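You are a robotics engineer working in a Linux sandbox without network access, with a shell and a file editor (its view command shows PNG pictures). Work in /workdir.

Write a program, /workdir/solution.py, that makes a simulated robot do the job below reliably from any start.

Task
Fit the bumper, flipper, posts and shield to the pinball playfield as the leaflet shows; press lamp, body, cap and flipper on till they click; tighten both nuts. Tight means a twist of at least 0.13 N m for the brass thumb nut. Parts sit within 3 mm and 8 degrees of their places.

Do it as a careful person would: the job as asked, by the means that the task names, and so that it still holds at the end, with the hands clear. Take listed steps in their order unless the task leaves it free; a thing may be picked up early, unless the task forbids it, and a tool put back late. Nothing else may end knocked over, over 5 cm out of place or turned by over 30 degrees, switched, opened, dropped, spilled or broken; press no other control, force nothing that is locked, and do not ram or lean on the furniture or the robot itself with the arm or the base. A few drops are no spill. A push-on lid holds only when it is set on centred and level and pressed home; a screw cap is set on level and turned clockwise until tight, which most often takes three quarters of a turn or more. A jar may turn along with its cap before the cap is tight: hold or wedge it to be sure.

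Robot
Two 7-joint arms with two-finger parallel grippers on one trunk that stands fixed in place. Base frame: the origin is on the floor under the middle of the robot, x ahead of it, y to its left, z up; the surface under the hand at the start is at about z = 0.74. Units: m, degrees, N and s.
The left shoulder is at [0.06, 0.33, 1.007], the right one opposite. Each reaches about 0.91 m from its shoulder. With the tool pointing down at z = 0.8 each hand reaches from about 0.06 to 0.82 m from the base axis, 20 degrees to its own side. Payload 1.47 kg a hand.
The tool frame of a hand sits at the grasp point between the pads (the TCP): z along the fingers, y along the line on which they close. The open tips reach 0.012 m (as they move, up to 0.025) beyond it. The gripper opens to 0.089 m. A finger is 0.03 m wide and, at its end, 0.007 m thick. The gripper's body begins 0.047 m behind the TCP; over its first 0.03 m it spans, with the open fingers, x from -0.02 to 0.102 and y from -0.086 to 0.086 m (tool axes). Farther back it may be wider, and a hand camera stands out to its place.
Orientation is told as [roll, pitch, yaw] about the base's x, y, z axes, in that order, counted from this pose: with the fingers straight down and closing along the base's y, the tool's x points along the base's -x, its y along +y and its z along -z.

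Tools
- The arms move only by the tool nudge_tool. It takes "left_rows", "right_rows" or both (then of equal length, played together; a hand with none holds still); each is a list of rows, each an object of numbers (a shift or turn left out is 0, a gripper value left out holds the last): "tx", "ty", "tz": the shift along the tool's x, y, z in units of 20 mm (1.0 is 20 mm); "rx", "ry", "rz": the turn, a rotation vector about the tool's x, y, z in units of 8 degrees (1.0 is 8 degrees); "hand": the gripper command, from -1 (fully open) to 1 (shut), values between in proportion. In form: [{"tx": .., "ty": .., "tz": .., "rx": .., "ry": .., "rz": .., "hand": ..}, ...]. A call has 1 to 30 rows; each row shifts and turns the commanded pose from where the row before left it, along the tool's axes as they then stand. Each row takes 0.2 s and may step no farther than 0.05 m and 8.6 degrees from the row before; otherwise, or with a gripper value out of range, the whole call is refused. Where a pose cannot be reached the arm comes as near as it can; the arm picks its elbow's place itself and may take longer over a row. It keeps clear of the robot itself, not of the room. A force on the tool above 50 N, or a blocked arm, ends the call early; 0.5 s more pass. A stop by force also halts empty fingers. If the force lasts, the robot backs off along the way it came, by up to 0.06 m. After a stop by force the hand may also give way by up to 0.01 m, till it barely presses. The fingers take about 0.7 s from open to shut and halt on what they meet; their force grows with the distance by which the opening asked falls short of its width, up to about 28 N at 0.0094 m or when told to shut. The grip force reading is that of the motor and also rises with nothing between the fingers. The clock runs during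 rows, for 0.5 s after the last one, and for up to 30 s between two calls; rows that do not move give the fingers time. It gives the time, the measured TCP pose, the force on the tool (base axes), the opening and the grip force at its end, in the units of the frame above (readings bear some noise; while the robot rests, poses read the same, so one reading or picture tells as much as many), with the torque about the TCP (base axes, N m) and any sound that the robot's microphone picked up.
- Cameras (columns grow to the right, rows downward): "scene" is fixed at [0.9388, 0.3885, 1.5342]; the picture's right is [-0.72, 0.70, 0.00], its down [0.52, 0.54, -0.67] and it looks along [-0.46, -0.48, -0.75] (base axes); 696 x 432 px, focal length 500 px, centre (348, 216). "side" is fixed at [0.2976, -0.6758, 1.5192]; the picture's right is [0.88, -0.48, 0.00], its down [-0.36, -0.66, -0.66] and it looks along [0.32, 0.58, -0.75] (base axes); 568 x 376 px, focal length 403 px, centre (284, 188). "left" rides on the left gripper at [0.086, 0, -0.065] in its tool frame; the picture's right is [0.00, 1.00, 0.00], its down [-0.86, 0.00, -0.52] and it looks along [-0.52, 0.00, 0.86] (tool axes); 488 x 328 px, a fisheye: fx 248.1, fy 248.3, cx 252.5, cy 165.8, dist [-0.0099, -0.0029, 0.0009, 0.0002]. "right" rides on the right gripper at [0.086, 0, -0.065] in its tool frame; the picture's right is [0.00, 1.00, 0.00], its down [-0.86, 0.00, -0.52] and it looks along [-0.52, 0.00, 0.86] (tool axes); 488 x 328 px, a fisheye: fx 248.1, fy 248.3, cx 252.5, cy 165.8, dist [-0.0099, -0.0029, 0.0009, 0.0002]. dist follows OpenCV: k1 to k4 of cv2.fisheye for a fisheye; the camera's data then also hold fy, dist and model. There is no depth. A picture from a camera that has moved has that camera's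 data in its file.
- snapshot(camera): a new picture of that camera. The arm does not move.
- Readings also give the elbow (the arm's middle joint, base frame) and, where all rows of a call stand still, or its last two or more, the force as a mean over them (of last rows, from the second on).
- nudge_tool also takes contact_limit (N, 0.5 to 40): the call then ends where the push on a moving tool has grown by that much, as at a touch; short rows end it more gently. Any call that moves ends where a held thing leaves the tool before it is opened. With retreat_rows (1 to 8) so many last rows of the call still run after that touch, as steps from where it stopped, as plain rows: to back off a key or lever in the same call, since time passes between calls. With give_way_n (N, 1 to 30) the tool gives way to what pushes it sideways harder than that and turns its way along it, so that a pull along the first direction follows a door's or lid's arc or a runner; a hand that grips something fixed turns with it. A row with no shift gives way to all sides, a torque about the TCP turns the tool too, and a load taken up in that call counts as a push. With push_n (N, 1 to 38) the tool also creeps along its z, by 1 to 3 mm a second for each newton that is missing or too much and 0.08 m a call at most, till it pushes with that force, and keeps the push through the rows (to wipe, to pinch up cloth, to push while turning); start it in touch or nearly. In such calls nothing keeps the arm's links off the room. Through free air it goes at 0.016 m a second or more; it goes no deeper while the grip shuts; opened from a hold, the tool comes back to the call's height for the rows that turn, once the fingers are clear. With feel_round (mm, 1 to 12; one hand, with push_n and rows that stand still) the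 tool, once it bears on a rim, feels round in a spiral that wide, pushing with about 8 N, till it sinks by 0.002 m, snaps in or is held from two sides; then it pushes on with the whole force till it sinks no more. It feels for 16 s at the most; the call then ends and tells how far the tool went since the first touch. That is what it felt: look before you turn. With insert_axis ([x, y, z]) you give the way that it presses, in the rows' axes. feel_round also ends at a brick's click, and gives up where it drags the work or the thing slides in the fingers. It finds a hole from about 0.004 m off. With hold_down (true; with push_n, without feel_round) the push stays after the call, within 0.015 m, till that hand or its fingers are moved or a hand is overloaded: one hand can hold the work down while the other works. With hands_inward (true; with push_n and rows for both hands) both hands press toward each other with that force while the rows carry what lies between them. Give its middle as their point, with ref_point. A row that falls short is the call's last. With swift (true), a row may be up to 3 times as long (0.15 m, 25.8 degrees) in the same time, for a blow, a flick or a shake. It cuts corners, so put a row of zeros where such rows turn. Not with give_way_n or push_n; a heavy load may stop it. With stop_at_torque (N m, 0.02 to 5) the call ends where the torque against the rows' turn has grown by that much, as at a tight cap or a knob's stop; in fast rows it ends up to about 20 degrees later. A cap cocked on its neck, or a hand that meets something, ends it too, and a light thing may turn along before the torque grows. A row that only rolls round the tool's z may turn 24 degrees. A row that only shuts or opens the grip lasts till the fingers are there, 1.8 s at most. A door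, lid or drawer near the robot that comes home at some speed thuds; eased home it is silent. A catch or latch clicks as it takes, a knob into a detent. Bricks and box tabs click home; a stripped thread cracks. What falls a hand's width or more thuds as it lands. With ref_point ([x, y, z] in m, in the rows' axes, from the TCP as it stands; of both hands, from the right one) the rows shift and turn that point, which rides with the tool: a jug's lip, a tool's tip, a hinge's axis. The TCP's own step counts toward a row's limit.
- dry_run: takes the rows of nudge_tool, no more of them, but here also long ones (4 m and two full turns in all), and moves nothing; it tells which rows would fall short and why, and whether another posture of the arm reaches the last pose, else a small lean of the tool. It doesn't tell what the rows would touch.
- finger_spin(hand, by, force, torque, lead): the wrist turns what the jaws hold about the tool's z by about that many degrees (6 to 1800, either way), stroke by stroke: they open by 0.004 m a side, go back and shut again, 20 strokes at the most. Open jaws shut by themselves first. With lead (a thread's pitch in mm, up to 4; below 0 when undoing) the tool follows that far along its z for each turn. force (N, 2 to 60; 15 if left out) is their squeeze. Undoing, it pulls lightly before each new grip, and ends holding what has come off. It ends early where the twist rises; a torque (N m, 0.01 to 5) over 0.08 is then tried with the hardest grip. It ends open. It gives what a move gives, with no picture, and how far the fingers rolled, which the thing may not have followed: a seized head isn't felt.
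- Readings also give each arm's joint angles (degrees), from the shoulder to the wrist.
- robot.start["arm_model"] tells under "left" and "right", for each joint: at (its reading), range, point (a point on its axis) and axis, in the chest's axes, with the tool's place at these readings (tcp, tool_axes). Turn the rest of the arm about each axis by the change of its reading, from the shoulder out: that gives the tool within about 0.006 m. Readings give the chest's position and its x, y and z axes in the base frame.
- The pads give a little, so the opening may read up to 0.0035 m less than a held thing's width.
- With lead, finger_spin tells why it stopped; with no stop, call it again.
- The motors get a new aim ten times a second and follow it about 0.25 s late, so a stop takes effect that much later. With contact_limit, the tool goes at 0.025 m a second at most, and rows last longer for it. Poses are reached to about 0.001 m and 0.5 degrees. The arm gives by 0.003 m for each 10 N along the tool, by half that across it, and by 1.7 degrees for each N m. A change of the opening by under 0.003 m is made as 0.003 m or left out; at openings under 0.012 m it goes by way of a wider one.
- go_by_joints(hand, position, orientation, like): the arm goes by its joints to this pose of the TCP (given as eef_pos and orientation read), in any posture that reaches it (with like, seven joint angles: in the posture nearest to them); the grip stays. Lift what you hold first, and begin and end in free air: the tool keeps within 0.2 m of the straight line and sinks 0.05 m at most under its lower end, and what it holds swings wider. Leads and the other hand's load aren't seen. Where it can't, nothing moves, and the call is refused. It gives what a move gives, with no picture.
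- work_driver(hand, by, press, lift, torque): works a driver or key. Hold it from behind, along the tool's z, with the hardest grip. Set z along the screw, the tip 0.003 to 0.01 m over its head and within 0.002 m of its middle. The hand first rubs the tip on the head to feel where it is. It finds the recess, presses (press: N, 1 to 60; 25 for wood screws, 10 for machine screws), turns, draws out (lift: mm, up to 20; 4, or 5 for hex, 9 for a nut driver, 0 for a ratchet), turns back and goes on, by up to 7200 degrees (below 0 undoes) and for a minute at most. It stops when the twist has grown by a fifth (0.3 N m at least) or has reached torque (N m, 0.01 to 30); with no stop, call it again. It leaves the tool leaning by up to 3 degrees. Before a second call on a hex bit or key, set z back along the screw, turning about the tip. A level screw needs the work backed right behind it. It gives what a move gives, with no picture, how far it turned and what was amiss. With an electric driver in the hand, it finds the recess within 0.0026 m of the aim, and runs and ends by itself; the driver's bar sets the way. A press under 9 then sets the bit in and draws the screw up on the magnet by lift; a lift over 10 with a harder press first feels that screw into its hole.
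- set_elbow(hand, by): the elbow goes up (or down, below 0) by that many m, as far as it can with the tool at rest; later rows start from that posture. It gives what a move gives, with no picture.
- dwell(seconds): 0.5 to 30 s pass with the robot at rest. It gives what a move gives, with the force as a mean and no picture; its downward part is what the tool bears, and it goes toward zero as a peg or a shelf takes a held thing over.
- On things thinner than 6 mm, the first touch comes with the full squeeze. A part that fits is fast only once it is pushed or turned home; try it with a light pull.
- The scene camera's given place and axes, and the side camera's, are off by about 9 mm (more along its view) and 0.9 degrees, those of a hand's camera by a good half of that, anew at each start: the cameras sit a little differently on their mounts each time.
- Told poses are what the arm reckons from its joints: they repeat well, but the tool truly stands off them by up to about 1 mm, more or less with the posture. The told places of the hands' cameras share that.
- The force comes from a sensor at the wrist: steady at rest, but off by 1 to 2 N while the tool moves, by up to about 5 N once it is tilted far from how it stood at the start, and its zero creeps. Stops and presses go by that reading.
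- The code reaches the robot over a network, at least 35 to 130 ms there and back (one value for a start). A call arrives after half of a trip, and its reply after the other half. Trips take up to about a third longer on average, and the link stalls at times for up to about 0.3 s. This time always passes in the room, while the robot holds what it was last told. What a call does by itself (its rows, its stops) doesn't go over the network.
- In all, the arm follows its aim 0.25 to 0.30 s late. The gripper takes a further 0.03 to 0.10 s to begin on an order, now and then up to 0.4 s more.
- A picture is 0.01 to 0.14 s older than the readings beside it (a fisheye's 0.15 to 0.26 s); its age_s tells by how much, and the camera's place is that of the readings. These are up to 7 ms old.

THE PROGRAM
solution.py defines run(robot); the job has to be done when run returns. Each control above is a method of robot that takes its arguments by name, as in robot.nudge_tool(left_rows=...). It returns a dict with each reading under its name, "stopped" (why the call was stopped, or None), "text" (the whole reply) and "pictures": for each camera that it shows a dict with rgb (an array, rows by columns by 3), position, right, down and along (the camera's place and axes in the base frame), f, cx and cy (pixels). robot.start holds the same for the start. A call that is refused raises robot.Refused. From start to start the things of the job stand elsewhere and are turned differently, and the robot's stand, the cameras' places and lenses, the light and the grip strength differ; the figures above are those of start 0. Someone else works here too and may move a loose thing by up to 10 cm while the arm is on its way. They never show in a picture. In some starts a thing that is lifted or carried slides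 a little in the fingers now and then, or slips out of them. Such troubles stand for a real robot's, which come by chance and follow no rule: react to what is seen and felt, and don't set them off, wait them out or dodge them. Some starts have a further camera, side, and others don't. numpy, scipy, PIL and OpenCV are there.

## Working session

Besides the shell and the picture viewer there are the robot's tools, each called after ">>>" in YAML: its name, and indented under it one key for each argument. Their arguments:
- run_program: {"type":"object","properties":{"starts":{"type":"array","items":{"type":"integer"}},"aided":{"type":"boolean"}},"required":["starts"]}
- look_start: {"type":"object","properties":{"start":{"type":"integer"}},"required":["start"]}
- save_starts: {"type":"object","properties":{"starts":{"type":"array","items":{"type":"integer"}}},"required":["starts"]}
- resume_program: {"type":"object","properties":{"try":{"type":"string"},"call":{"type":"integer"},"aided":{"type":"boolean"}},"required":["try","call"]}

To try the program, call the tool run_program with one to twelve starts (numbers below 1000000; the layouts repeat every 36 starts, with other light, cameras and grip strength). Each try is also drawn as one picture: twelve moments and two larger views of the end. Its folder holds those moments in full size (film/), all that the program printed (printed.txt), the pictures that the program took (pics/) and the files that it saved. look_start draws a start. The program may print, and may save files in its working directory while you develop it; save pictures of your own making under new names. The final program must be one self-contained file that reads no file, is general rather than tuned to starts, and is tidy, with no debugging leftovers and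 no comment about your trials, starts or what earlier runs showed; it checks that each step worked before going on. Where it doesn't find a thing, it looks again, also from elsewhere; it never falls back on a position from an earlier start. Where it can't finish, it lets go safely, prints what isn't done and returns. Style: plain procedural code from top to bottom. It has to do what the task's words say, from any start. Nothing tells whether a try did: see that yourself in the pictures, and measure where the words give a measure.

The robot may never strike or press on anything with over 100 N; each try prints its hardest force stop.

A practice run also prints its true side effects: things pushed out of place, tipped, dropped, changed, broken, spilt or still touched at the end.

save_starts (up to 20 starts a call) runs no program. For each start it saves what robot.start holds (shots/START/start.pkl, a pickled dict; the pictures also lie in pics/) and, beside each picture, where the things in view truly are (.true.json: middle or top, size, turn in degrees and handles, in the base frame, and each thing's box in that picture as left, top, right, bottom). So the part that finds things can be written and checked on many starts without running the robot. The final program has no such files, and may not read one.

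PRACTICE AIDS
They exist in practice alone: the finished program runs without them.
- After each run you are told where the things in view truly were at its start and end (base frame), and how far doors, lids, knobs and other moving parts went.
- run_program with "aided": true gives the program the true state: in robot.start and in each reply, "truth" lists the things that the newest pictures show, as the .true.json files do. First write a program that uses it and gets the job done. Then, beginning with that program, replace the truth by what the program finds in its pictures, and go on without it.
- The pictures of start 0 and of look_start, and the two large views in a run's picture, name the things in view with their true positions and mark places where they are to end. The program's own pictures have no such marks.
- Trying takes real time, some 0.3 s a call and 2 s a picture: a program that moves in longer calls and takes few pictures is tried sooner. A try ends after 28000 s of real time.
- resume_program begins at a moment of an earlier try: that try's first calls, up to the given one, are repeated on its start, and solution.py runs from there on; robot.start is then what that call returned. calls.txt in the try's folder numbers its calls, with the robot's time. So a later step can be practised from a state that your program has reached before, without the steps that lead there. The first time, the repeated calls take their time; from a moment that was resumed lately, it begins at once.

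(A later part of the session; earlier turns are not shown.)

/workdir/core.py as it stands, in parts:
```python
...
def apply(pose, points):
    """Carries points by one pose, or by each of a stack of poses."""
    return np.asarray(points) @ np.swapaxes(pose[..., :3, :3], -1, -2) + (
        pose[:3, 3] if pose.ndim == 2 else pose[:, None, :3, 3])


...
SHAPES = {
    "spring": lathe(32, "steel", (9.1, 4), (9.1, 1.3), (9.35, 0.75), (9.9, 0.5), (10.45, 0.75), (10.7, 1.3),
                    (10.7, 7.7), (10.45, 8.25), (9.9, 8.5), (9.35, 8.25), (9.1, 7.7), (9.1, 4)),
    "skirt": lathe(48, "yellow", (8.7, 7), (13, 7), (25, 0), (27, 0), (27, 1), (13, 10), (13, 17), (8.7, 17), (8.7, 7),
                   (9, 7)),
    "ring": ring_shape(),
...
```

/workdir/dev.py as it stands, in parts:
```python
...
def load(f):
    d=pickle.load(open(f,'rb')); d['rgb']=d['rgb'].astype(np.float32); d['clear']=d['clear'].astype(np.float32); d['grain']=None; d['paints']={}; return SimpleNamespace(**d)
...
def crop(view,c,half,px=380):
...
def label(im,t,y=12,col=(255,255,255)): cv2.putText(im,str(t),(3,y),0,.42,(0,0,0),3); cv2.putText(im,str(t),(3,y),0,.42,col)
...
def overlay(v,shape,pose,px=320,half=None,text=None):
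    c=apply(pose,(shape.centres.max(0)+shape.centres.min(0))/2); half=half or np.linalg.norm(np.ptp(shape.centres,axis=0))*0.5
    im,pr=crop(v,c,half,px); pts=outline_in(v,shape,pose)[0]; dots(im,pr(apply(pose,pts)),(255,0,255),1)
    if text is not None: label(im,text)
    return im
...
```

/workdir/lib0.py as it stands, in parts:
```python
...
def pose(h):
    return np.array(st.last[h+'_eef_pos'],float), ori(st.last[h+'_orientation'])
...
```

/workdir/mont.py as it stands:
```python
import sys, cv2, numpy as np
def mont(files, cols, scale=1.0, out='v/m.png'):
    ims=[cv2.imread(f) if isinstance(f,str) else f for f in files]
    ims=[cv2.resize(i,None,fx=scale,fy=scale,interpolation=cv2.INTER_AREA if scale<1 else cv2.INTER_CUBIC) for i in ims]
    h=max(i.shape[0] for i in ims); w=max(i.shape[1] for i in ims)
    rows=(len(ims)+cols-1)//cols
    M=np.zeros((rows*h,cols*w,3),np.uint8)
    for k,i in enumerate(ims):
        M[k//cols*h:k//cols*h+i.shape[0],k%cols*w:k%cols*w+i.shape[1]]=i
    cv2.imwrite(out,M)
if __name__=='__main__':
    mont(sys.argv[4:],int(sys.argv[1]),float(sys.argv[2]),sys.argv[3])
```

>>> run_program:
  starts: [14,15,16,17,18,19,20,21,22,23,24,25]
  aided: true

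```text
start 14: the program ran to its end; ended at 902 s after 583 calls; force stops 0; side effects: none; picture: runs/020_start14/film.png
truly, at the start (base frame, m): pinball playfield piece middle [0.632, -0.111, 0.775], turned -102.0 degrees; skirt spring middle [0.519, 0.029, 0.744], turned 149.0 degrees; yellow bumper skirt middle [0.663, 0.176, 0.748], turned -69.0 degrees; kicker ring middle [0.759, 0.09, 0.759], turned 161.0 degrees; green star post middle [0.759, -0.218, 0.752], turned -25.0 degrees; green star post middle [0.531, -0.494, 0.752], turned 167.0 degrees; green star post middle [0.45, -0.328, 0.752], turned -136.0 degrees; orange slingshot shield middle [0.678, -0.386, 0.759], turned -87.0 degrees; orange bumper lamp middle [0.6, 0.254, 0.746], turned 171.0 degrees; white bumper body middle [0.494, -0.033, 0.755], turned -36.0 degrees; red bumper cap middle [0.59, 0.092, 0.75], turned -153.0 degrees; flipper bat middle [0.477, -0.2, 0.751], turned -85.0 degrees; brass thumb nut middle [0.612, -0.373, 0.746], turned -79.0 degrees; brass thumb nut middle [0.578, -0.282, 0.746], turned -109.0 degrees; round oak rest middle [0.685, -0.392, 0.749], turned -87.0 degrees; drilled oak block middle [0.754, 0.105, 0.749], turned -85.0 degrees
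truly, at the end (base frame, m): pinball playfield piece middle [0.63, -0.111, 0.775], turned -102.0 degrees; yellow bumper skirt middle [0.665, -0.044, 0.785], turned -81.0 degrees; kicker ring middle [0.665, -0.044, 0.782], turned 77.0 degrees; green star post middle [0.668, -0.229, 0.786], turned -67.0 degrees; green star post middle [0.675, -0.18, 0.786], turned -161.0 degrees; green star post middle [0.627, -0.214, 0.786], turned -118.0 degrees; orange slingshot shield middle [0.653, -0.201, 0.799], turned -102.0 degrees; orange bumper lamp middle [0.665, -0.044, 0.812], turned 80.0 degrees; white bumper body middle [0.665, -0.044, 0.811], turned -50.0 degrees; red bumper cap middle [0.665, -0.044, 0.83], turned 164.0 degrees; flipper bat middle [0.571, -0.165, 0.787], turned -102.0 degrees; brass thumb nut middle [0.626, -0.214, 0.807], turned -78.0 degrees; brass thumb nut middle [0.668, -0.229, 0.807], turned -64.0 degrees
All parts are fitted.

start 15: the program ran to its end; ended at 1454 s after 812 calls; force stops 0; side effects: none; picture: runs/020_start15/film.png
truly, at the start (base frame, m): pinball playfield piece middle [0.636, 0.003, 0.775], turned -92.0 degrees; skirt spring middle [0.686, 0.193, 0.744], turned 58.0 degrees; yellow bumper skirt middle [0.492, 0.259, 0.748], turned -151.0 degrees; kicker ring middle [0.622, 0.405, 0.753], turned 132.0 degrees; green star post middle [0.797, -0.256, 0.752], turned 71.0 degrees; green star post middle [0.758, -0.202, 0.752], turned -59.0 degrees; green star post middle [0.587, -0.212, 0.752], turned 67.0 degrees; orange slingshot shield middle [0.657, -0.232, 0.759], turned -125.0 degrees; orange bumper lamp middle [0.701, 0.372, 0.746], turned 40.0 degrees; white bumper body middle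 [0.653, 0.271, 0.755], turned -119.0 degrees; red bumper cap middle [0.502, 0.161, 0.75], turned 163.0 degrees; flipper bat middle [0.442, -0.008, 0.751], turned -19.0 degrees; brass thumb nut middle [0.901, -0.301, 0.746], turned -100.0 degrees; brass thumb nut middle [0.515, -0.227, 0.746], turned 110.0 degrees; round oak rest middle [0.659, -0.241, 0.749], turned -125.0 degrees
truly, at the end (base frame, m): pinball playfield piece middle [0.637, -0.001, 0.775], turned -93.0 degrees; skirt spring middle [0.661, 0.07, 0.778], turned 61.0 degrees; yellow bumper skirt middle [0.661, 0.069, 0.785], turned -42.0 degrees; kicker ring middle [0.632, 0.084, 0.787], turned -125.0 degrees; green star post middle [0.693, -0.112, 0.786], turned 83.0 degrees; green star post middle [0.65, -0.104, 0.786], turned -48.0 degrees; green star post middle [0.692, -0.061, 0.786], turned 113.0 degrees; orange slingshot shield middle [0.672, -0.086, 0.799], turned -93.0 degrees; orange bumper lamp middle [0.673, 0.118, 0.78], turned -14.0 degrees; white bumper body middle [0.661, 0.07, 0.811], turned -40.0 degrees; red bumper cap middle [0.661, 0.07, 0.83], turned 160.0 degrees; flipper bat middle [0.588, -0.064, 0.787], turned -92.0 degrees; brass thumb nut middle [0.693, -0.112, 0.807], turned -121.0 degrees; brass thumb nut middle [0.65, -0.104, 0.807], turned 90.0 degrees
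Not done: lamp

start 16: the program ran to its end; ended at 1030 s after 672 calls; force stops 0; side effects: none; picture: runs/020_start16/film.png
truly, at the start (base frame, m): pinball playfield piece middle [0.629, 0.06, 0.775], turned -2.0 degrees; skirt spring middle [0.589, 0.267, 0.744], turned 89.0 degrees; yellow bumper skirt middle [0.456, 0.287, 0.748], turned -93.0 degrees; kicker ring middle [0.77, 0.415, 0.753], turned 130.0 degrees; green star post middle [0.575, -0.146, 0.752], turned 155.0 degrees; green star post middle [0.654, -0.148, 0.752], turned -110.0 degrees; green star post middle [0.442, -0.021, 0.752], turned 141.0 degrees; orange slingshot shield middle [0.805, -0.097, 0.759], turned -60.0 degrees; orange bumper lamp middle [0.414, 0.464, 0.746], turned -113.0 degrees; white bumper body middle [0.565, 0.381, 0.755], turned -169.0 degrees; red bumper cap middle [0.518, 0.219, 0.75], turned -158.0 degrees; flipper bat middle [0.856, -0.214, 0.751], turned 163.0 degrees; brass thumb nut middle [0.708, -0.231, 0.746], turned 58.0 degrees; brass thumb nut middle [0.736, -0.148, 0.746], turned 167.0 degrees; drilled oak block middle [0.648, 0.38, 0.749], turned -76.0 degrees; cracked player middle [0.453, 0.581, 0.75], turned -76.0 degrees
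truly, at the end (base frame, m): pinball playfield piece middle [0.603, 0.05, 0.775], turned -9.0 degrees; skirt spring middle [0.535, 0.08, 0.778], turned 50.0 degrees; yellow bumper skirt middle [0.535, 0.08, 0.785], turned -131.0 degrees; kicker ring middle [0.77, 0.415, 0.753], turned 130.0 degrees; green star post middle [0.707, 0.051, 0.786], turned 176.0 degrees; green star post middle [0.72, 0.094, 0.786], turned -89.0 degrees; green star post middle [0.669, 0.097, 0.786], turned 147.0 degrees; orange slingshot shield middle [0.69, 0.076, 0.799], turned -9.0 degrees; orange bumper lamp middle [0.535, 0.081, 0.812], turned 64.0 degrees; white bumper body middle [0.535, 0.081, 0.811], turned 152.0 degrees; red bumper cap middle [0.535, 0.081, 0.83], turned 163.0 degrees; flipper bat middle [0.66, -0.006, 0.787], turned -9.0 degrees; brass thumb nut middle [0.719, 0.094, 0.81], turned 44.0 degrees; brass thumb nut middle [0.706, 0.051, 0.807], turned 154.0 degrees; red player middle [0.346, 0.678, 0.75], turned -76.0 degrees; cracked player middle [0.453, 0.581, 0.75], turned -76.0 degrees
Not done: ring, nut

start 17: the program ran to its end; ended at 1009 s after 597 calls; force stops 0; side effects: none; picture: runs/020_start17/film.png
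truly, at the start (base frame, m): pinball playfield piece middle [0.641, 0.004, 0.775], turned 93.0 degrees; skirt spring middle [0.631, 0.275, 0.744], turned -72.0 degrees; yellow bumper skirt middle [0.445, 0.266, 0.748], turned -53.0 degrees; kicker ring middle [0.707, 0.241, 0.758], turned 44.0 degrees; green star post middle [0.468, -0.055, 0.752], turned 150.0 degrees; green star post middle [0.601, -0.223, 0.752], turned -68.0 degrees; green star post middle [0.652, -0.275, 0.752], turned 6.0 degrees; orange slingshot shield middle [0.72, -0.203, 0.759], turned -103.0 degrees; orange bumper lamp middle [0.788, 0.261, 0.746], turned 107.0 degrees; white bumper body middle [0.542, 0.229, 0.755], turned 54.0 degrees; red bumper cap middle [0.478, 0.386, 0.75], turned 145.0 degrees; flipper bat middle [0.45, -0.18, 0.751], turned 9.0 degrees; brass thumb nut middle [0.562, -0.272, 0.746], turned -134.0 degrees; brass thumb nut middle [0.518, -0.202, 0.746], turned -54.0 degrees; round oak rest middle [0.724, -0.21, 0.749], turned -103.0 degrees
truly, at the end (base frame, m): pinball playfield piece middle [0.64, 0.001, 0.775], turned 92.0 degrees; skirt spring middle [0.623, -0.072, 0.778], turned -114.0 degrees; yellow bumper skirt middle [0.624, -0.072, 0.785], turned -81.0 degrees; kicker ring middle [0.621, -0.072, 0.782], turned -88.0 degrees; green star post middle [0.581, 0.057, 0.786], turned 167.0 degrees; green star post middle [0.575, 0.106, 0.786], turned -37.0 degrees; green star post middle [0.62, 0.102, 0.786], turned 38.0 degrees; orange slingshot shield middle [0.598, 0.083, 0.799], turned 92.0 degrees; orange bumper lamp middle [0.623, -0.072, 0.812], turned 39.0 degrees; white bumper body middle [0.623, -0.072, 0.811], turned 26.0 degrees; red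 bumper cap middle [0.623, -0.072, 0.83], turned 87.0 degrees; flipper bat middle [0.684, 0.068, 0.787], turned 92.0 degrees; brass thumb nut middle [0.575, 0.107, 0.807], turned -150.0 degrees; brass thumb nut middle [0.619, 0.102, 0.807], turned -39.0 degrees; red player middle [0.503, 0.638, 0.75], turned -91.0 degrees
All parts are fitted.

start 18: the program ran to its end; ended at 1014 s after 576 calls; force stops 0; side effects: none; picture: runs/020_start18/film.png
truly, at the start (base frame, m): pinball playfield piece middle [0.654, 0.068, 0.775], turned -100.0 degrees; skirt spring middle [0.459, 0.031, 0.744], turned -172.0 degrees; yellow bumper skirt middle [0.597, 0.355, 0.748], turned -39.0 degrees; kicker ring middle [0.52, 0.268, 0.753], turned -4.0 degrees; green star post middle [0.793, 0.114, 0.752], turned -13.0 degrees; green star post middle [0.494, -0.048, 0.752], turned -11.0 degrees; green star post middle [0.467, -0.182, 0.752], turned -112.0 degrees; orange slingshot shield middle [0.59, -0.197, 0.759], turned -126.0 degrees; orange bumper lamp middle [0.827, 0.047, 0.746], turned 50.0 degrees; white bumper body middle [0.493, 0.108, 0.755], turned 150.0 degrees; red bumper cap middle [0.572, 0.475, 0.75], turned -109.0 degrees; flipper bat middle [0.733, -0.205, 0.751], turned -23.0 degrees; brass thumb nut middle [0.594, -0.275, 0.746], turned -129.0 degrees; brass thumb nut middle [0.761, -0.13, 0.746], turned 61.0 degrees; round oak rest middle [0.591, -0.206, 0.749], turned -126.0 degrees; drilled oak block middle [0.756, 0.315, 0.749], turned -92.0 degrees
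truly, at the end (base frame, m): pinball playfield piece middle [0.653, 0.069, 0.775], turned -100.0 degrees; skirt spring middle [0.686, 0.137, 0.778], turned -152.0 degrees; yellow bumper skirt middle [0.686, 0.137, 0.785], turned -50.0 degrees; kicker ring middle [0.686, 0.137, 0.782], turned 80.0 degrees; green star post middle [0.695, -0.048, 0.786], turned 6.0 degrees; green star post middle [0.653, -0.034, 0.786], turned -22.0 degrees; green star post middle [0.7, 0.002, 0.786], turned -93.0 degrees; orange slingshot shield middle [0.678, -0.02, 0.799], turned -100.0 degrees; orange bumper lamp middle [0.828, 0.1, 0.746], turned 141.0 degrees; white bumper body middle [0.686, 0.137, 0.811], turned 169.0 degrees; red bumper cap middle [0.686, 0.137, 0.83], turned -134.0 degrees; flipper bat middle [0.596, 0.013, 0.787], turned -100.0 degrees; brass thumb nut middle [0.653, -0.034, 0.807], turned -143.0 degrees; brass thumb nut middle [0.695, -0.048, 0.807], turned 31.0 degrees
Not done: lamp

start 19: the program ran to its end; ended at 879 s after 538 calls; force stops 0; side effects: none; picture: runs/020_start19/film.png
truly, at the start (base frame, m): pinball playfield piece middle [0.604, -0.04, 0.775], turned -108.0 degrees; skirt spring middle [0.543, 0.222, 0.744], turned -31.0 degrees; yellow bumper skirt middle [0.459, -0.002, 0.748], turned -66.0 degrees; kicker ring middle [0.626, 0.175, 0.753], turned 47.0 degrees; green star post middle [0.498, 0.083, 0.752], turned 0.0 degrees; green star post middle [0.444, -0.186, 0.752], turned 126.0 degrees; green star post middle [0.396, -0.181, 0.752], turned 132.0 degrees; orange slingshot shield middle [0.566, -0.257, 0.759], turned -106.0 degrees; orange bumper lamp middle [0.82, 0.05, 0.746], turned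 73.0 degrees; white bumper body middle [0.558, 0.3, 0.755], turned -24.0 degrees; red bumper cap middle [0.689, 0.296, 0.75], turned 71.0 degrees; flipper bat middle [0.376, -0.303, 0.751], turned -99.0 degrees; brass thumb nut middle [0.432, -0.368, 0.746], turned 45.0 degrees; brass thumb nut middle [0.654, -0.303, 0.746], turned -155.0 degrees; round oak rest middle [0.57, -0.264, 0.749], turned -106.0 degrees; drilled oak block middle [0.759, 0.181, 0.749], turned -104.0 degrees
truly, at the end (base frame, m): pinball playfield piece middle [0.604, -0.039, 0.775], turned -108.0 degrees; skirt spring middle [0.646, 0.024, 0.778], turned -49.0 degrees; yellow bumper skirt middle [0.646, 0.024, 0.785], turned -83.0 degrees; kicker ring middle [0.647, 0.023, 0.782], turned 72.0 degrees; green star post middle [0.641, -0.112, 0.786], turned -4.0 degrees; green star post middle [0.589, -0.141, 0.786], turned 123.0 degrees; green star post middle [0.629, -0.16, 0.786], turned 113.0 degrees; orange slingshot shield middle [0.617, -0.13, 0.799], turned -108.0 degrees; orange bumper lamp middle [0.82, 0.05, 0.746], turned 73.0 degrees; white bumper body middle [0.646, 0.023, 0.811], turned -57.0 degrees; red bumper cap middle [0.646, 0.023, 0.83], turned 37.0 degrees; flipper bat middle [0.54, -0.087, 0.787], turned -108.0 degrees; brass thumb nut middle [0.629, -0.161, 0.807], turned -106.0 degrees; brass thumb nut middle [0.589, -0.141, 0.807], turned -161.0 degrees
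Not done: lamp

start 20: the program ran to its end; ended at 1005 s after 595 calls; force stops 0; side effects: none; picture: runs/020_start20/film.png
truly, at the start (base frame, m): pinball playfield piece middle [0.638, -0.018, 0.775], turned -88.0 degrees; skirt spring middle [0.867, 0.249, 0.744], turned 110.0 degrees; yellow bumper skirt middle [0.465, 0.198, 0.748], turned -53.0 degrees; kicker ring middle [0.7, 0.401, 0.753], turned -96.0 degrees; green star post middle [0.503, -0.229, 0.752], turned -103.0 degrees; green star post middle [0.486, -0.356, 0.752], turned -161.0 degrees; green star post middle [0.801, -0.117, 0.752], turned -94.0 degrees; orange slingshot shield middle [0.687, -0.253, 0.759], turned -102.0 degrees; orange bumper lamp middle [0.57, 0.201, 0.746], turned -13.0 degrees; white bumper body middle [0.483, -0.044, 0.755], turned -35.0 degrees; red bumper cap middle [0.592, 0.313, 0.75], turned -138.0 degrees; flipper bat middle [0.598, -0.239, 0.751], turned -88.0 degrees; brass thumb nut middle [0.723, -0.365, 0.746], turned 166.0 degrees; brass thumb nut middle [0.907, -0.343, 0.746], turned 4.0 degrees; drilled oak block middle [0.722, 0.251, 0.749], turned -88.0 degrees; round oak rest middle [0.692, -0.261, 0.749], turned -102.0 degrees
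truly, at the end (base frame, m): pinball playfield piece middle [0.637, -0.018, 0.775], turned -89.0 degrees; skirt spring middle [0.867, 0.249, 0.744], turned 110.0 degrees; yellow bumper skirt middle [0.656, 0.055, 0.782], turned -67.0 degrees; kicker ring middle [0.656, 0.055, 0.782], turned -89.0 degrees; green star post middle [0.697, -0.075, 0.786], turned -102.0 degrees; green star post middle [0.658, -0.119, 0.786], turned -145.0 degrees; green star post middle [0.702, -0.124, 0.786], turned -93.0 degrees; orange slingshot shield middle [0.679, -0.1, 0.799], turned -89.0 degrees; orange bumper lamp middle [0.656, 0.055, 0.812], turned 60.0 degrees; white bumper body middle [0.656, 0.055, 0.811], turned -62.0 degrees; red bumper cap middle [0.656, 0.055, 0.83], turned -167.0 degrees; flipper bat middle [0.593, -0.084, 0.787], turned -88.0 degrees; brass thumb nut middle [0.658, -0.119, 0.807], turned 167.0 degrees; brass thumb nut middle [0.702, -0.124, 0.807], turned -28.0 degrees; red player middle [0.488, 0.604, 0.75], turned -88.0 degrees
Not done: spring

start 21: the program ran to its end; ended at 2108 s after 1139 calls; force stops 0; side effects: none; picture: runs/020_start21/film.png
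truly, at the start (base frame, m): pinball playfield piece middle [0.652, 0.128, 0.775], turned -78.0 degrees; skirt spring middle [0.501, 0.021, 0.744], turned 69.0 degrees; yellow bumper skirt middle [0.43, 0.265, 0.748], turned -144.0 degrees; kicker ring middle [0.654, 0.4, 0.766], turned -98.0 degrees; green star post middle [0.662, -0.238, 0.752], turned 32.0 degrees; green star post middle [0.444, 0.072, 0.752], turned 119.0 degrees; green star post middle [0.681, -0.053, 0.752], turned -101.0 degrees; orange slingshot shield middle [0.679, -0.155, 0.759], turned -94.0 degrees; orange bumper lamp middle [0.482, 0.083, 0.746], turned 131.0 degrees; white bumper body middle [0.526, 0.328, 0.755], turned -84.0 degrees; red bumper cap middle [0.435, 0.176, 0.75], turned -158.0 degrees; flipper bat middle [0.501, -0.161, 0.751], turned 149.0 degrees; brass thumb nut middle [0.777, -0.057, 0.746], turned 101.0 degrees; brass thumb nut middle [0.775, -0.163, 0.746], turned 26.0 degrees; drilled oak block middle [0.652, 0.378, 0.749], turned -98.0 degrees; cracked player middle [0.496, 0.593, 0.75], turned -81.0 degrees
truly, at the end (base frame, m): pinball playfield piece middle [0.651, 0.181, 0.775], turned -81.0 degrees; skirt spring middle [0.66, 0.255, 0.778], turned 77.0 degrees; yellow bumper skirt middle [0.66, 0.255, 0.785], turned -149.0 degrees; kicker ring middle [0.658, 0.255, 0.782], turned -81.0 degrees; green star post middle [0.729, 0.083, 0.786], turned 41.0 degrees; green star post middle [0.717, 0.132, 0.786], turned 128.0 degrees; green star post middle [0.684, 0.082, 0.786], turned -74.0 degrees; orange slingshot shield middle [0.702, 0.104, 0.799], turned -81.0 degrees; orange bumper lamp middle [0.647, 0.259, 0.801], turned 158.0 degrees; white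 bumper body middle [0.498, 0.33, 0.755], turned -85.0 degrees; red bumper cap middle [0.653, 0.256, 0.812], turned -148.0 degrees; flipper bat middle [0.615, 0.109, 0.787], turned -81.0 degrees; brass thumb nut middle [0.684, 0.083, 0.807], turned 104.0 degrees; brass thumb nut middle [0.728, 0.083, 0.807], turned 16.0 degrees; red player middle [0.398, 0.699, 0.75], turned -81.0 degrees; cracked player middle [0.496, 0.593, 0.75], turned -81.0 degrees
Not done: lamp, body, cap

start 22: the program ran to its end; ended at 975 s after 627 calls; force stops 0; side effects: none; picture: runs/020_start22/film.png
truly, at the start (base frame, m): pinball playfield piece middle [0.579, 0.037, 0.775], turned 159.0 degrees; skirt spring middle [0.525, 0.246, 0.744], turned -153.0 degrees; yellow bumper skirt middle [0.434, 0.256, 0.748], turned 131.0 degrees; kicker ring middle [0.803, 0.261, 0.753], turned 109.0 degrees; green star post middle [0.724, -0.179, 0.752], turned -50.0 degrees; green star post middle [0.441, -0.144, 0.752], turned 158.0 degrees; green star post middle [0.59, -0.134, 0.752], turned -49.0 degrees; orange slingshot shield middle [0.676, -0.25, 0.759], turned -96.0 degrees; orange bumper lamp middle [0.381, 0.356, 0.746], turned 95.0 degrees; white bumper body middle [0.622, 0.226, 0.755], turned -100.0 degrees; red bumper cap middle [0.501, 0.356, 0.75], turned 16.0 degrees; flipper bat middle [0.58, -0.264, 0.751], turned -66.0 degrees; brass thumb nut middle [0.44, -0.269, 0.746], turned 86.0 degrees; brass thumb nut middle [0.59, -0.339, 0.746], turned -79.0 degrees; drilled oak block middle [0.691, 0.276, 0.749], turned -86.0 degrees; cracked player middle [0.536, 0.509, 0.75], turned -86.0 degrees
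truly, at the end (base frame, m): pinball playfield piece middle [0.579, 0.037, 0.775], turned 160.0 degrees; skirt spring middle [0.64, -0.007, 0.778], turned 133.0 degrees; yellow bumper skirt middle [0.64, -0.007, 0.785], turned 110.0 degrees; kicker ring middle [0.64, -0.009, 0.782], turned -20.0 degrees; green star post middle [0.456, 0.016, 0.786], turned -41.0 degrees; green star post middle [0.478, 0.055, 0.786], turned 168.0 degrees; green star post middle [0.505, 0.002, 0.786], turned -23.0 degrees; orange slingshot shield middle [0.487, 0.028, 0.799], turned 160.0 degrees; orange bumper lamp middle [0.64, -0.007, 0.812], turned 110.0 degrees; white bumper body middle [0.64, -0.007, 0.811], turned -135.0 degrees; red bumper cap middle [0.64, -0.007, 0.83], turned -19.0 degrees; flipper bat middle [0.533, 0.103, 0.787], turned 160.0 degrees; brass thumb nut middle [0.456, 0.016, 0.807], turned 91.0 degrees; brass thumb nut middle [0.477, 0.055, 0.807], turned -72.0 degrees; red player middle [0.449, 0.624, 0.75], turned -86.0 degrees; red player middle [0.528, 0.629, 0.75], turned -86.0 degrees
All parts are fitted.

start 23: the program ran to its end; ended at 1119 s after 670 calls; force stops 0; side effects: pop ring on the floor; picture: runs/020_start23/film.png
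truly, at the start (base frame, m): pinball playfield piece middle [0.642, -0.139, 0.775], turned -98.0 degrees; skirt spring middle [0.65, 0.067, 0.744], turned 155.0 degrees; yellow bumper skirt middle [0.501, 0.239, 0.748], turned 43.0 degrees; kicker ring middle [0.825, 0.149, 0.753], turned -172.0 degrees; green star post middle [0.758, -0.165, 0.752], turned -7.0 degrees; green star post middle [0.489, -0.29, 0.752], turned 150.0 degrees; green star post middle [0.751, -0.41, 0.752], turned -20.0 degrees; orange slingshot shield middle [0.686, -0.364, 0.759], turned -120.0 degrees; orange bumper lamp middle [0.752, 0.274, 0.746], turned 173.0 degrees; white bumper body middle [0.49, -0.161, 0.755], turned -166.0 degrees; red bumper cap middle [0.464, 0.034, 0.75], turned -12.0 degrees; flipper bat middle [0.563, -0.462, 0.751], turned -6.0 degrees; brass thumb nut middle [0.488, -0.428, 0.746], turned -132.0 degrees; brass thumb nut middle [0.578, -0.311, 0.746], turned -78.0 degrees; round oak rest middle [0.688, -0.373, 0.749], turned -120.0 degrees
truly, at the end (base frame, m): 
Not done: ring

start 24: the program ran to its end; ended at 1760 s after 2516 calls; force stops 0; side effects: pop ring is still touched; picture: runs/020_start24/film.png
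truly, at the start (base frame, m): pinball playfield piece middle [0.675, 0.054, 0.775], turned 92.0 degrees; skirt spring middle [0.605, 0.225, 0.744], turned -114.0 degrees; yellow bumper skirt middle [0.514, 0.265, 0.748], turned -19.0 degrees; kicker ring middle [0.621, 0.472, 0.753], turned -67.0 degrees; green star post middle [0.792, -0.155, 0.752], turned -1.0 degrees; green star post middle [0.575, -0.149, 0.752], turned -61.0 degrees; green star post middle [0.539, 0.032, 0.752], turned -23.0 degrees; orange slingshot shield middle [0.645, -0.152, 0.759], turned -71.0 degrees; orange bumper lamp middle [0.533, 0.092, 0.746], turned 8.0 degrees; white bumper body middle [0.573, 0.375, 0.755], turned 11.0 degrees; red bumper cap middle [0.624, 0.289, 0.75], turned 179.0 degrees; flipper bat middle [0.526, -0.042, 0.751], turned 49.0 degrees; brass thumb nut middle [0.807, -0.001, 0.746], turned -149.0 degrees; brass thumb nut middle [0.661, -0.266, 0.746], turned -124.0 degrees; drilled oak block middle [0.779, 0.342, 0.749], turned -90.0 degrees; cracked player middle [0.639, 0.584, 0.75], turned -90.0 degrees
truly, at the end (base frame, m): pinball playfield piece middle [0.674, 0.052, 0.775], turned 93.0 degrees; skirt spring middle [0.657, -0.021, 0.778], turned -50.0 degrees; yellow bumper skirt middle [0.657, -0.021, 0.785], turned -29.0 degrees; kicker ring middle [0.62, 0.472, 0.905], turned -67.0 degrees; green star post middle [0.792, -0.155, 0.752], turned -1.0 degrees; green star post middle [0.575, -0.149, 0.752], turned -61.0 degrees; green star post middle [0.539, 0.032, 0.752], turned -23.0 degrees; orange slingshot shield middle [0.63, 0.133, 0.775], turned 92.0 degrees; orange bumper lamp middle [0.657, -0.021, 0.812], turned -72.0 degrees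; white bumper body middle [0.573, 0.375, 0.755], turned 11.0 degrees; red bumper cap middle [0.624, 0.289, 0.75], turned 179.0 degrees; flipper bat middle [0.526, -0.042, 0.751], turned 49.0 degrees; brass thumb nut middle [0.607, 0.157, 0.807], turned -176.0 degrees; brass thumb nut middle [0.651, 0.153, 0.807], turned -91.0 degrees; cracked player middle [0.639, 0.584, 0.75], turned -90.0 degrees; drilled oak block middle [0.779, 0.342, 0.749], turned -90.0 degrees
Not done: ring, body, cap, flipper, post, post, post

start 25: the program ran to its end; ended at 1674 s after 1010 calls; force stops 0; side effects: none; picture: runs/020_start25/film.png
truly, at the start (base frame, m): pinball playfield piece middle [0.672, -0.131, 0.775], turned 75.0 degrees; skirt spring middle [0.536, -0.042, 0.744], turned 141.0 degrees; yellow bumper skirt middle [0.57, 0.211, 0.748], turned 47.0 degrees; kicker ring middle [0.776, 0.222, 0.762], turned -81.0 degrees; green star post middle [0.488, -0.215, 0.752], turned -52.0 degrees; green star post middle [0.685, -0.328, 0.752], turned 141.0 degrees; green star post middle [0.609, -0.466, 0.752], turned 19.0 degrees; orange slingshot shield middle [0.595, -0.321, 0.759], turned -95.0 degrees; orange bumper lamp middle [0.537, 0.134, 0.746], turned 115.0 degrees; white bumper body middle [0.652, 0.099, 0.755], turned 180.0 degrees; red bumper cap middle [0.524, 0.072, 0.75], turned -105.0 degrees; flipper bat middle [0.488, -0.418, 0.751], turned -80.0 degrees; brass thumb nut middle [0.71, -0.467, 0.746], turned 42.0 degrees; brass thumb nut middle [0.617, -0.39, 0.746], turned 67.0 degrees; round oak rest middle [0.6, -0.328, 0.749], turned -95.0 degrees
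truly, at the end (base frame, m): pinball playfield piece middle [0.667, -0.129, 0.775], turned 73.0 degrees; skirt spring middle [0.627, -0.192, 0.778], turned 125.0 degrees; yellow bumper skirt middle [0.627, -0.192, 0.785], turned 0.0 degrees; kicker ring middle [0.625, -0.192, 0.782], turned -107.0 degrees; green star post middle [0.639, -0.008, 0.786], turned -39.0 degrees; green star post middle [0.68, -0.026, 0.786], turned -176.0 degrees; green star post middle [0.628, -0.057, 0.786], turned 55.0 degrees; orange slingshot shield middle [0.64, -0.307, 0.744], turned -67.0 degrees; orange bumper lamp middle [0.627, -0.192, 0.812], turned 6.0 degrees; white bumper body middle [0.627, -0.192, 0.811], turned 132.0 degrees; red bumper cap middle [0.627, -0.192, 0.83], turned -135.0 degrees; flipper bat middle [0.521, -0.291, 0.75], turned -129.0 degrees; brass thumb nut middle [0.639, -0.008, 0.804], turned 157.0 degrees; brass thumb nut middle [0.679, -0.026, 0.804], turned -133.0 degrees
Not done: flipper, shield, nut, nut
```

```bash
cd /workdir && cat > sec.sh <<'E'
# sec.sh run name [maxlines]
echo "== $1 $2"; awk -v n="^($2) " '/^[a-z]+ (left|right|NO)/{on=($0~n)} on' runs/$1/log.txt | grep -Ev "${4:-   push|eased}" | sed -E "s/ +/ /g; s/\['touch'\]/T/g; s/ \[\]//; s/\[ /[/g; s/ \]/]/g; s/; the commanded pose.*//" | cut -c1-150 | head -${3:-25}
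E
sh sec.sh 020_start15 "ring|lamp" 40; sh sec.sh 020_start16 ring; sh sec.sh 020_start18 lamp; sh sec.sh 020_start21 lamp 28;  sh sec.sh 020_start23 ring 20; sh sec.sh 020_start24 ring 10
```

```text
== 020_start15 ring|lamp
ring left direct 3.0 tilts 28 28 t 190.8
 resight 0.81 [-0. -0.9 1.3 -1.5 -0.3 -0.2]
 board 336 0.79 [-0.1 -0.1 0.5 0. -0. 0.]
 inhand 0.72 [0. 0.2 -0.2 -0.3 -8.2 0.5] true [-1.4 0.3 -1.8] tilt 1
 touch [-72. 20. -0.5] F [-0.3 -0.5 0.5] op 0.0741 T
 shove [-71.6 19.9 -0.6] F [-0.9 0. 5.9] op 0.0741
 feel [-77.1 22.1 -9.] F [0.2 0.1 0.7] op 0.0741 ['the left tool went since the first touch: [0.0029, 0.0054, -0.0085]', 'stopped in row 3 (left hand)
 touch [-75.8 22.8 -9.9] F [-0.4 -0.2 0.1] op 0.0741 T
 shove [-75.5 23.2 -10.7] F [0.5 -0.3 4.7] op 0.0741
 feel [-75.7 25.9 -16.9] F [0. 0. 1.3] op 0.0741 ['the left tool went since the first touch: [0.0028, 0.0, -0.0062]', 'stopped in row 3 (left hand): i
 touch [-75.6 25.8 -15.9] F [-0.3 -0.2 0.1] op 0.0741
 board 423 0.93 [0.2 0. -0. -0. 0. 0.]
 seated 0.27 true [-4.3 -9.4 5.9] tilt 49
lamp left direct 6.2 tilts 0 90 t 254.4
 resight 0.51 [0.1 0. -0.4 -0. -0.1 -0.]
 board 198 0.88 [-0.5 0.3 -0.3 0.1 -0. 0.]
 inhand 0.42 [7.7 0.4 -0.3 0. 0. -0.] true [-0.9 -0.4 0.] tilt 1
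 touch [-71.9 20.5 38.7] F [0.2 -0.8 0.1] op 0.0129 T
 shove [-71.8 20.3 38.4] F [0.4 -0.7 9.5] op 0.0129
 feel [-73.2 20.8 35.9] F [1.3 0.4 5.] op 0.0129 ['the left tool went since the first touch: [0.0008, 0.0011, -0.002]']
 touch [-73.5 20.8 36.] F [0.3 -0.9 1.] op 0.0129 T
 shove [-74. 20.6 35.8] F [0.5 -0.5 9.4] op 0.0129
 feel [-74.6 19.4 35.7] F [-1.9 -1.3 6.4] op 0.0129 ['the left tool went since the first touch: [-0.0003, 0.0004, 0.0]']
 touch [-74.5 19.5 36.] F [0.2 -0.8 0.8] op 0.0129 T
 board 223 0.92 [0.4 -0.2 -0.2 0.1 -0. 0.1]
 inhand 0.36 [5.6 0.2 -0. -0. 0. -0.] true [-8.5 -0.7 0.6] tilt 2
 touch [-71.8 19.3 35.8] F [0. -0.7 0.3] op 0.0129 T
 shove [-72.6 18.7 34.6] F [-0.2 0.5 5.5] op 0.0129
 feel [-73.6 15.8 30.7] F [-2.5 -1.4 4.5] op 0.0129 ['the left tool went since the first touch: [-0.0032, 0.0009, -0.0041]']
 touch [-74.4 16.8 30.8] F [-0.1 -0.7 0.8] op 0.0129 T
 shove [-74.8 15.9 30.2] F [-1. -0.7 4.2] op 0.0129
 feel [-80.5 9.9 8.6] F [-0.2 -0.7 0.3] op 0.0129 ['the left tool went since the first touch: [-0.0052, 0.0051, -0.0207]', 'stopped in row 3 (left han
 touch [-80.6 10.2 25.1] F [0. -0.5 -0.8] op 0.0129
 pressed 0 False
 board 217 0.93 [1.9 -0.4 0. 0.1 -0. -0.]
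 seated 0.01 true [-43.7 14.1 -32.5] tilt 90
 board 461 0.93 [0.6 -0.1 -0. 0. 0. -0.1]
 top [-71.8 19.9 47.7] F [0. 0.3 1.2] op 0.0 T
 !! 221 ['stopped in row 1 (left hand): the arm was blocked (hand on something outside)
 pressed 24 False
== 020_start16 ring
ring NO PLAN
FAILED ring
== 020_start18 lamp
lamp right STAGE 6.5 tilts 45 45 t 223.2
 resight 0.0 [5.8 -0. -1.8 0. -5.6 -0.]
 LOST 0.0268
 found lamp 0.56 [0.825 0.097 0.746] 90
lamp NO PLAN
FAILED lamp
== 020_start21 lamp
lamp left direct 6.7 tilts 0 90 t 212.7
 resight 0.68 [0.1 -0. 0.2 -0. 2.7 -0.]
 board 208 0.89 [-0.2 -0.6 -0.9 -0. 0.1 0.1]
 inhand 0.41 [8.6 -0.2 0. 0. -0. -0.] true [0.4 -0.4 0.6] tilt 0
 touch [-71.6 20.2 34.3] F [0.7 -0.7 0.8] op 0.0128 T
 shove [-73.7 19.8 29.6] F [0.3 -0.6 0.] op 0.0128
 touch [-74.1 19.7 25.9] F [0.7 -0.7 0.1] op 0.0128
 pressed 5 False
 board 165 0.86 [0.1 -0.2 -0.2 -0. 0. -0.1]
 seated -0.04 true [-15. -2.8 -4.6] tilt 34
 board 399 0.81 [0.5 0.4 1. 0. 0. 0.]
 top [-71.7 20.5 46.9] F [0.2 0. -0.2] op 0.0
 board 414 0.83 [0. 0.2 -0. 0. 0. -0.]
 top [-72.1 20.1 47.] F [0.6 0. -0.3] op 0.0
 board 416 0.84 [0. -0. 0. 0. 0. -0.]
 top [-72.1 20.3 46.6] F [0.3 -0.1 -0.3] op 0.0
FAILED lamp
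== 020_start23 ring
ring left direct 8.7 tilts 20 59 t 184.1
 resight 0.41 [0.6 -0.6 0.9 -0.2 -0.1 -0.1]
 refused [14.9 53.9 0.9 49.5 -9. 58.2 -156.] [45. 30. -14. 118. -6. -26. 114.] it found no way there; nothing moved
 refused [14.9 53.9 0.9 49.5 -9. 58.2 -156.] [33. -23. -0. 119. -0. 84. 114.] it found no way there; nothing moved
 board 273 0.81 [0.5 -0.2 0.1 -0. -0. 0.2]
 inhand 0.14 [0.4 -0.3 0.1 1.1 12.2 -1.3] true [-1.3 5.5 -2.4] tilt 12
 touch [-71.9 20.8 4.] F [1.2 -0.7 0.5] op 0.0065 T
 shove [-71.8 19.5 3.6] F [-0.4 0. 4.8] op 0.0065
 feel [-73.2 20. 1.] F [0.9 0.2 5.3] op 0.0065 ['the left tool went since the first touch: [-0.0008, -0.0008, -0.0031]']
 touch [-74.6 19.7 2.4] F [0.5 -0.5 0.5] op 0.0059 T
 shove [-74.5 19.7 1.9] F [0.1 -0.4 4.4] op 0.0059
 feel [-73.2 18.1 1.5] F [1.1 -2.7 5.8] op 0.0059 ['the left tool went since the first touch: [-0.0024, -0.0019, -0.0008]']
 touch [-73.6 18.2 2.] F [0.6 -1. 0.6] op 0.0059 T
 board 217 0.88 [0.5 -0.2 0.2 -0.1 -0. -0.]
 inhand 0.2 [2.2 -5.3 -3.2 0.6 -3.9 0.7] true [-3. 4.9 -2.8] tilt 10
 touch [-72.7 20.2 0.6] F [0.7 -1.1 0.7] op 0.0059 T
 shove [-72.6 20.3 0.6] F [-0.6 -0.8 5.6] op 0.0059
 feel [-70. 18.5 0.4] F [-0.6 -0.2 5.9] op 0.0056 ['the left tool went since the first touch: [-0.0019, -0.0014, -0.0004]']
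 touch [-70.7 18.7 0.8] F [0.3 -0.8 0.5] op 0.0056 T
 shove [-70.5 17.9 0.6] F [0.3 -1.4 5.7] op 0.0056
== 020_start24 ring
ring left direct 2.6 tilts 36 21 t 205.7
 resight 0.77 [1.3 0.1 -0.1 0.7 -1.6 -1.]
 refused [41.6 33.3 -74.5 109.7 -118.6 -33.6 -41.1] [35. 33. -2. 84. -15. 47. 45.] it found no way there; nothing moved
 refused [41.6 33.3 -74.5 109.7 -118.6 -33.6 -41.1] [34. -23. 0. 119. -0. 84. 45.] it found no way there; nothing moved
 refused [41.6 33.3 -74.5 109.7 -118.6 -33.6 -41.1] [-18. -23. 0. 119. -0. 84. -41.] it found no way there; nothing moved
 refused [41.6 33.3 -74.5 109.7 -118.6 -33.6 -41.1] [-18. -23. 0. 119. -0. 84. -41.] it found no way there; nothing moved
 LOST 0.0739
 refused [41.6 33.3 -74.5 109.7 -118.6 -33.6 -41.1] [-14. 4. -2. 134. -38. 8. -135.] it found no way there; nothing moved
 refused [41.6 33.3 -74.5 109.7 -118.6 -33.6 -41.1] [-16. -23. 0. 119. -0. 84. -135.] it found no way there; nothing moved
 refused [41.6 33.3 -74.5 109.7 -118.6 -33.6 -41.1] [-18. -23. 0. 119. -0. 84. -41.] it found no way there; nothing moved
```

```bash
cd /workdir && ls runs/020_start15/*ring* runs/020_start15/*lamp* runs/020_start21/*lamp* runs/020_start23/*ring* | sed 's/runs.020_//' | tr '\n' ' '; cat > t33.py <<'E'
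from dev import *
ims=[]
for a in sys.argv[1:]:
    for f in sorted(glob.glob(f'runs/{a}.pkl')):
        v=load(f); ims.append(overlay(v,SHAPES[v.name],v.part,400,text=f[5:-4]))
        ims.append(overlay(v,SHAPES[v.name],v.nominal,400,text='nominal'))
        im=np.zeros((400,400,3),np.uint8); im[:328]=v.rgb[:,50:450,::-1]; ims.append(im)
mont(ims,3)
E
python3 t33.py '020_start15/*ring_hov' '020_start21/*lamp_hov'
```

```text
start15/021_spring_pre.pkl start15/022_spring_hov.pkl start15/023_spring_post.pkl start15/029_ring_pre.pkl start15/030_ring_hov.pkl start15/031_ring_post.pkl start15/032_lamp_pre.pkl start15/033_lamp_hov.pkl start15/034_lamp_hov.pkl start15/035_lamp_post.pkl start21/032_lamp_pre.pkl start21/033_lamp_hov.pkl start21/034_lamp_post.pkl start23/021_spring_pre.pkl start23/022_spring_hov.pkl start23/023_spring_post.pkl start23/029_ring_pre.pkl start23/030_ring_hov.pkl start23/031_ring_hov.pkl start23/032_ring_hov.pkl 
```

View /workdir/v/m.png

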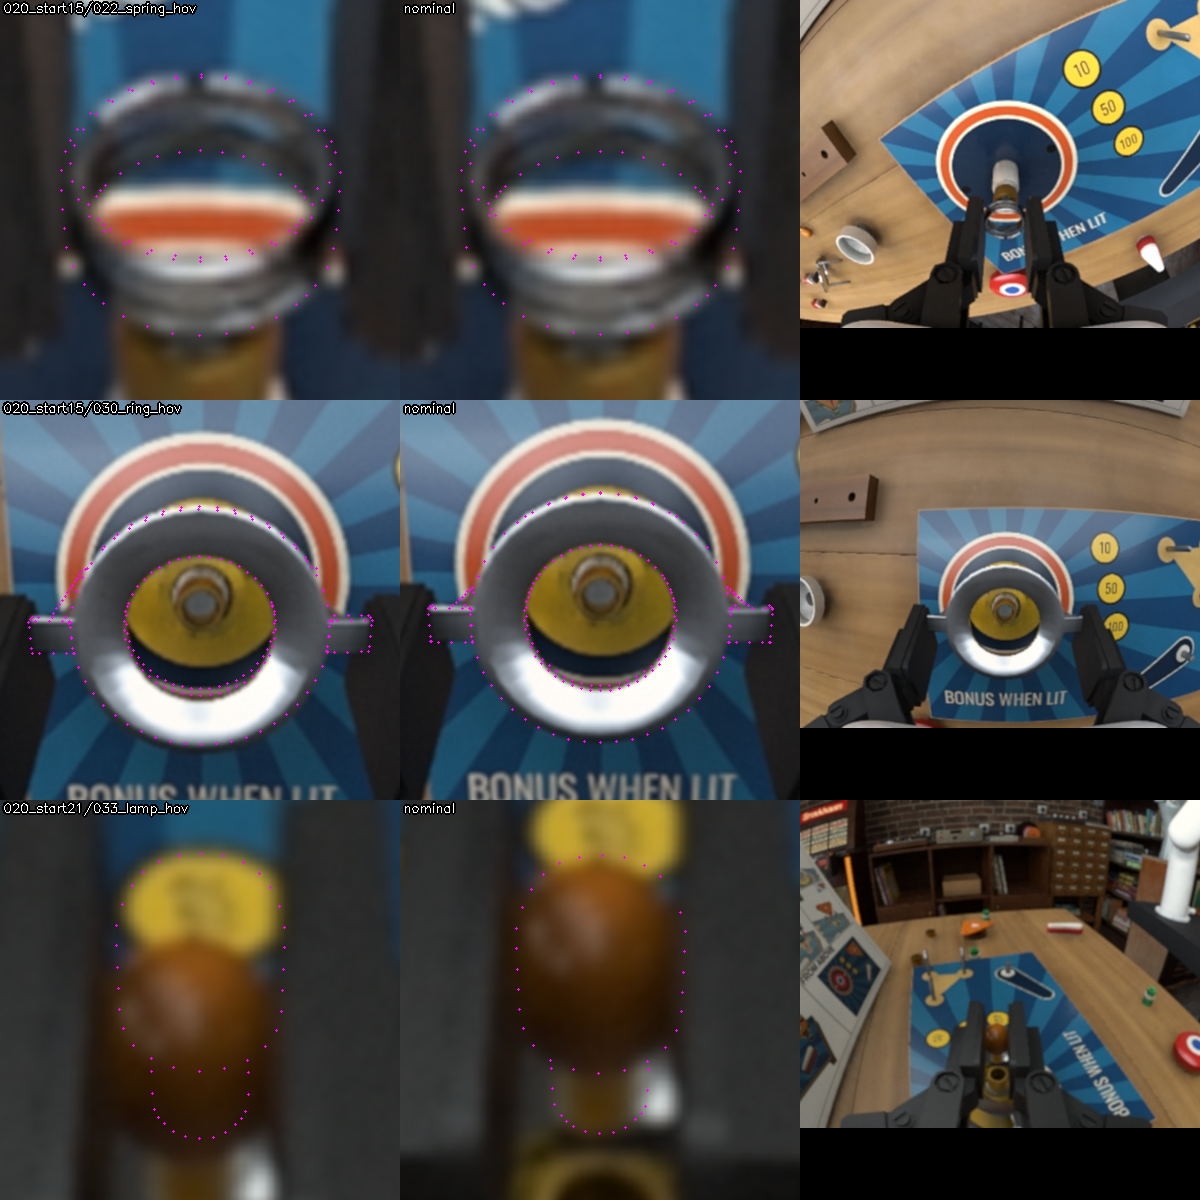

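```bash
cd /workdir && for d in runs/018_* runs/020_*; do awk -v d=${d#runs/} '/^[a-z]+ (left|right|NO)/{on=($1=="ring"); if(on) h=$3" "$6"/"$7} on&&/inhand/{printf "\n%s %s %s",d,h,$0} on&&/shove|feel/{printf " %s",$1}' $d/log.txt; done | sed -E "s/ +/ /g; s/inhand//" | cut -c1-130
cat > t34.py <<'E'
from dev import *
ims=[]
for a in sys.argv[1:]:
    for f in sorted(glob.glob(f'runs/{a}.pkl'))[:1]:
        v=load(f); im,pr=crop(v,apply(v.nominal,(0,0,0.038)),0.042,400); im=(255*(im/255)**0.7).astype(np.uint8); label(im,f[5:-4]); ims.append(im)
mont(ims,3)
E
python3 t34.py 020_start{15,14,17,19,21}/'*_ring_hov' '018_start10/*_ring_hov'
```

```text
018_start1 direct 20/37  0.75 [-0. 0.2 -0.1 -0.4 1.5 -0.2] true [-1.3 0.1 -0. ] tilt 0
018_start10 direct 0/34  0.71 [ 0.4 -0.3 -0.5 -0.1 1.1 0.4] true [0.4 0.3 0.1] tilt 1
018_start11 direct 20/16  0.69 [-0.1 0. -0.2 -0.4 0.5 -0.2] true [-0.3 -0.3 -0.2] tilt 0
018_start12 direct 20/37  0.7 [-0.1 -0.1 -0.8 0.4 -7.2 0.1] true [ 1.2 0.3 -1.1] tilt 4
018_start13 direct 36/21  0.62 [-0. -0.2 0.2 -1.1 -0.7 1.4] true [ 0.1 -0.9 -0.4] tilt 1
018_start2 direct 28/28  0.65 [-0.3 -0. 0. 0.7 -1.2 -0.2] true [-0.2 -0.9 0.4] tilt 1
018_start4 direct 10/47  0.8 [ 0.2 -0.2 0.4 0.2 1.2 0.2] true [1.1 0.8 0.8] tilt 1 shove
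018_start5 direct 36/22  0.6 [-0.7 -0.2 -0.3 -0. -0.8 -0.8] true [ 0.2 -0.7 0.2] tilt 2
018_start6 direct 45/13  0.68 [ 0.3 0.2 -0.3 0. -0.4 -0.4] true [0.4 0.8 0.4] tilt 0
018_start7 direct 36/21  0.64 [ 0.1 -0.2 -0.2 0.1 0.3 0.2] true [ 0. 0. -0.2] tilt 0
018_start9 direct 28/7  0.76 [ 0.1 0. -0.1 0. 0.5 -0.1] true [-0. 0.7 0.5] tilt 1
020_start14 direct 36/21  0.66 [ 0.1 -0.2 -0.1 0.4 0.4 0.4] true [-0.5 -0.4 -1.2] tilt 1
020_start15 direct 28/28  0.72 [ 0. 0.2 -0.2 -0.3 -8.2 0.5] true [-1.4 0.3 -1.8] tilt 1 shove feel shove feel
020_start17 direct 28/8  0.52 [ 0.4 -0.3 -0.2 -1.2 0.8 -0.6] true [-0.5 -0.3 0.6] tilt 2
020_start18 direct 20/37  0.7 [-0.2 0.1 0.3 0. -0.2 -0.3] true [-1.5 0.3 -0.2] tilt 0
020_start19 direct 20/37  0.72 [-0.4 -0.4 -0.4 -0.1 -0.3 0.4] true [-0.8 -0.6 -0.9] tilt 0
020_start20 direct 57/0  0.6 [ 0.2 -0.2 -0.3 -0.4 -0.1 0.1] true [ 0.6 -0.1 -0. ] tilt 1
020_start21 direct 6/3  0.39 [ 1.2 -0.4 0.2 -1.1 -4.9 -1.6] true [ 2.7 -0.7 3.7] tilt 2 shove feel
020_start22 direct 36/21  0.59 [ 0.5 -0.2 -0.2 -0.6 1.5 0.2] true [-0.7 -0.1 -0.1] tilt 2
020_start23 direct 20/59  0.14 [ 0.4 -0.3 0.1 1.1 12.2 -1.3] true [-1.3 5.5 -2.4] tilt 12 shove feel shove feel
020_start23 direct 20/59  0.2 [ 2.2 -5.3 -3.2 0.6 -3.9 0.7] true [-3. 4.9 -2.8] tilt 10 shove feel shove feel
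020_start23 direct 20/59  0.15 [ 0.2 -0.1 0.1 0.6 -0.5 1.3] true [-4.4 10.2 -0.8] tilt 11 shove feel shove feel
020_start25 direct 20/21  0.71 [-0. -0. -0.2 -0.1 0.4 -0.5] true [ 0.5 0.5 -0. ] tilt 0
```

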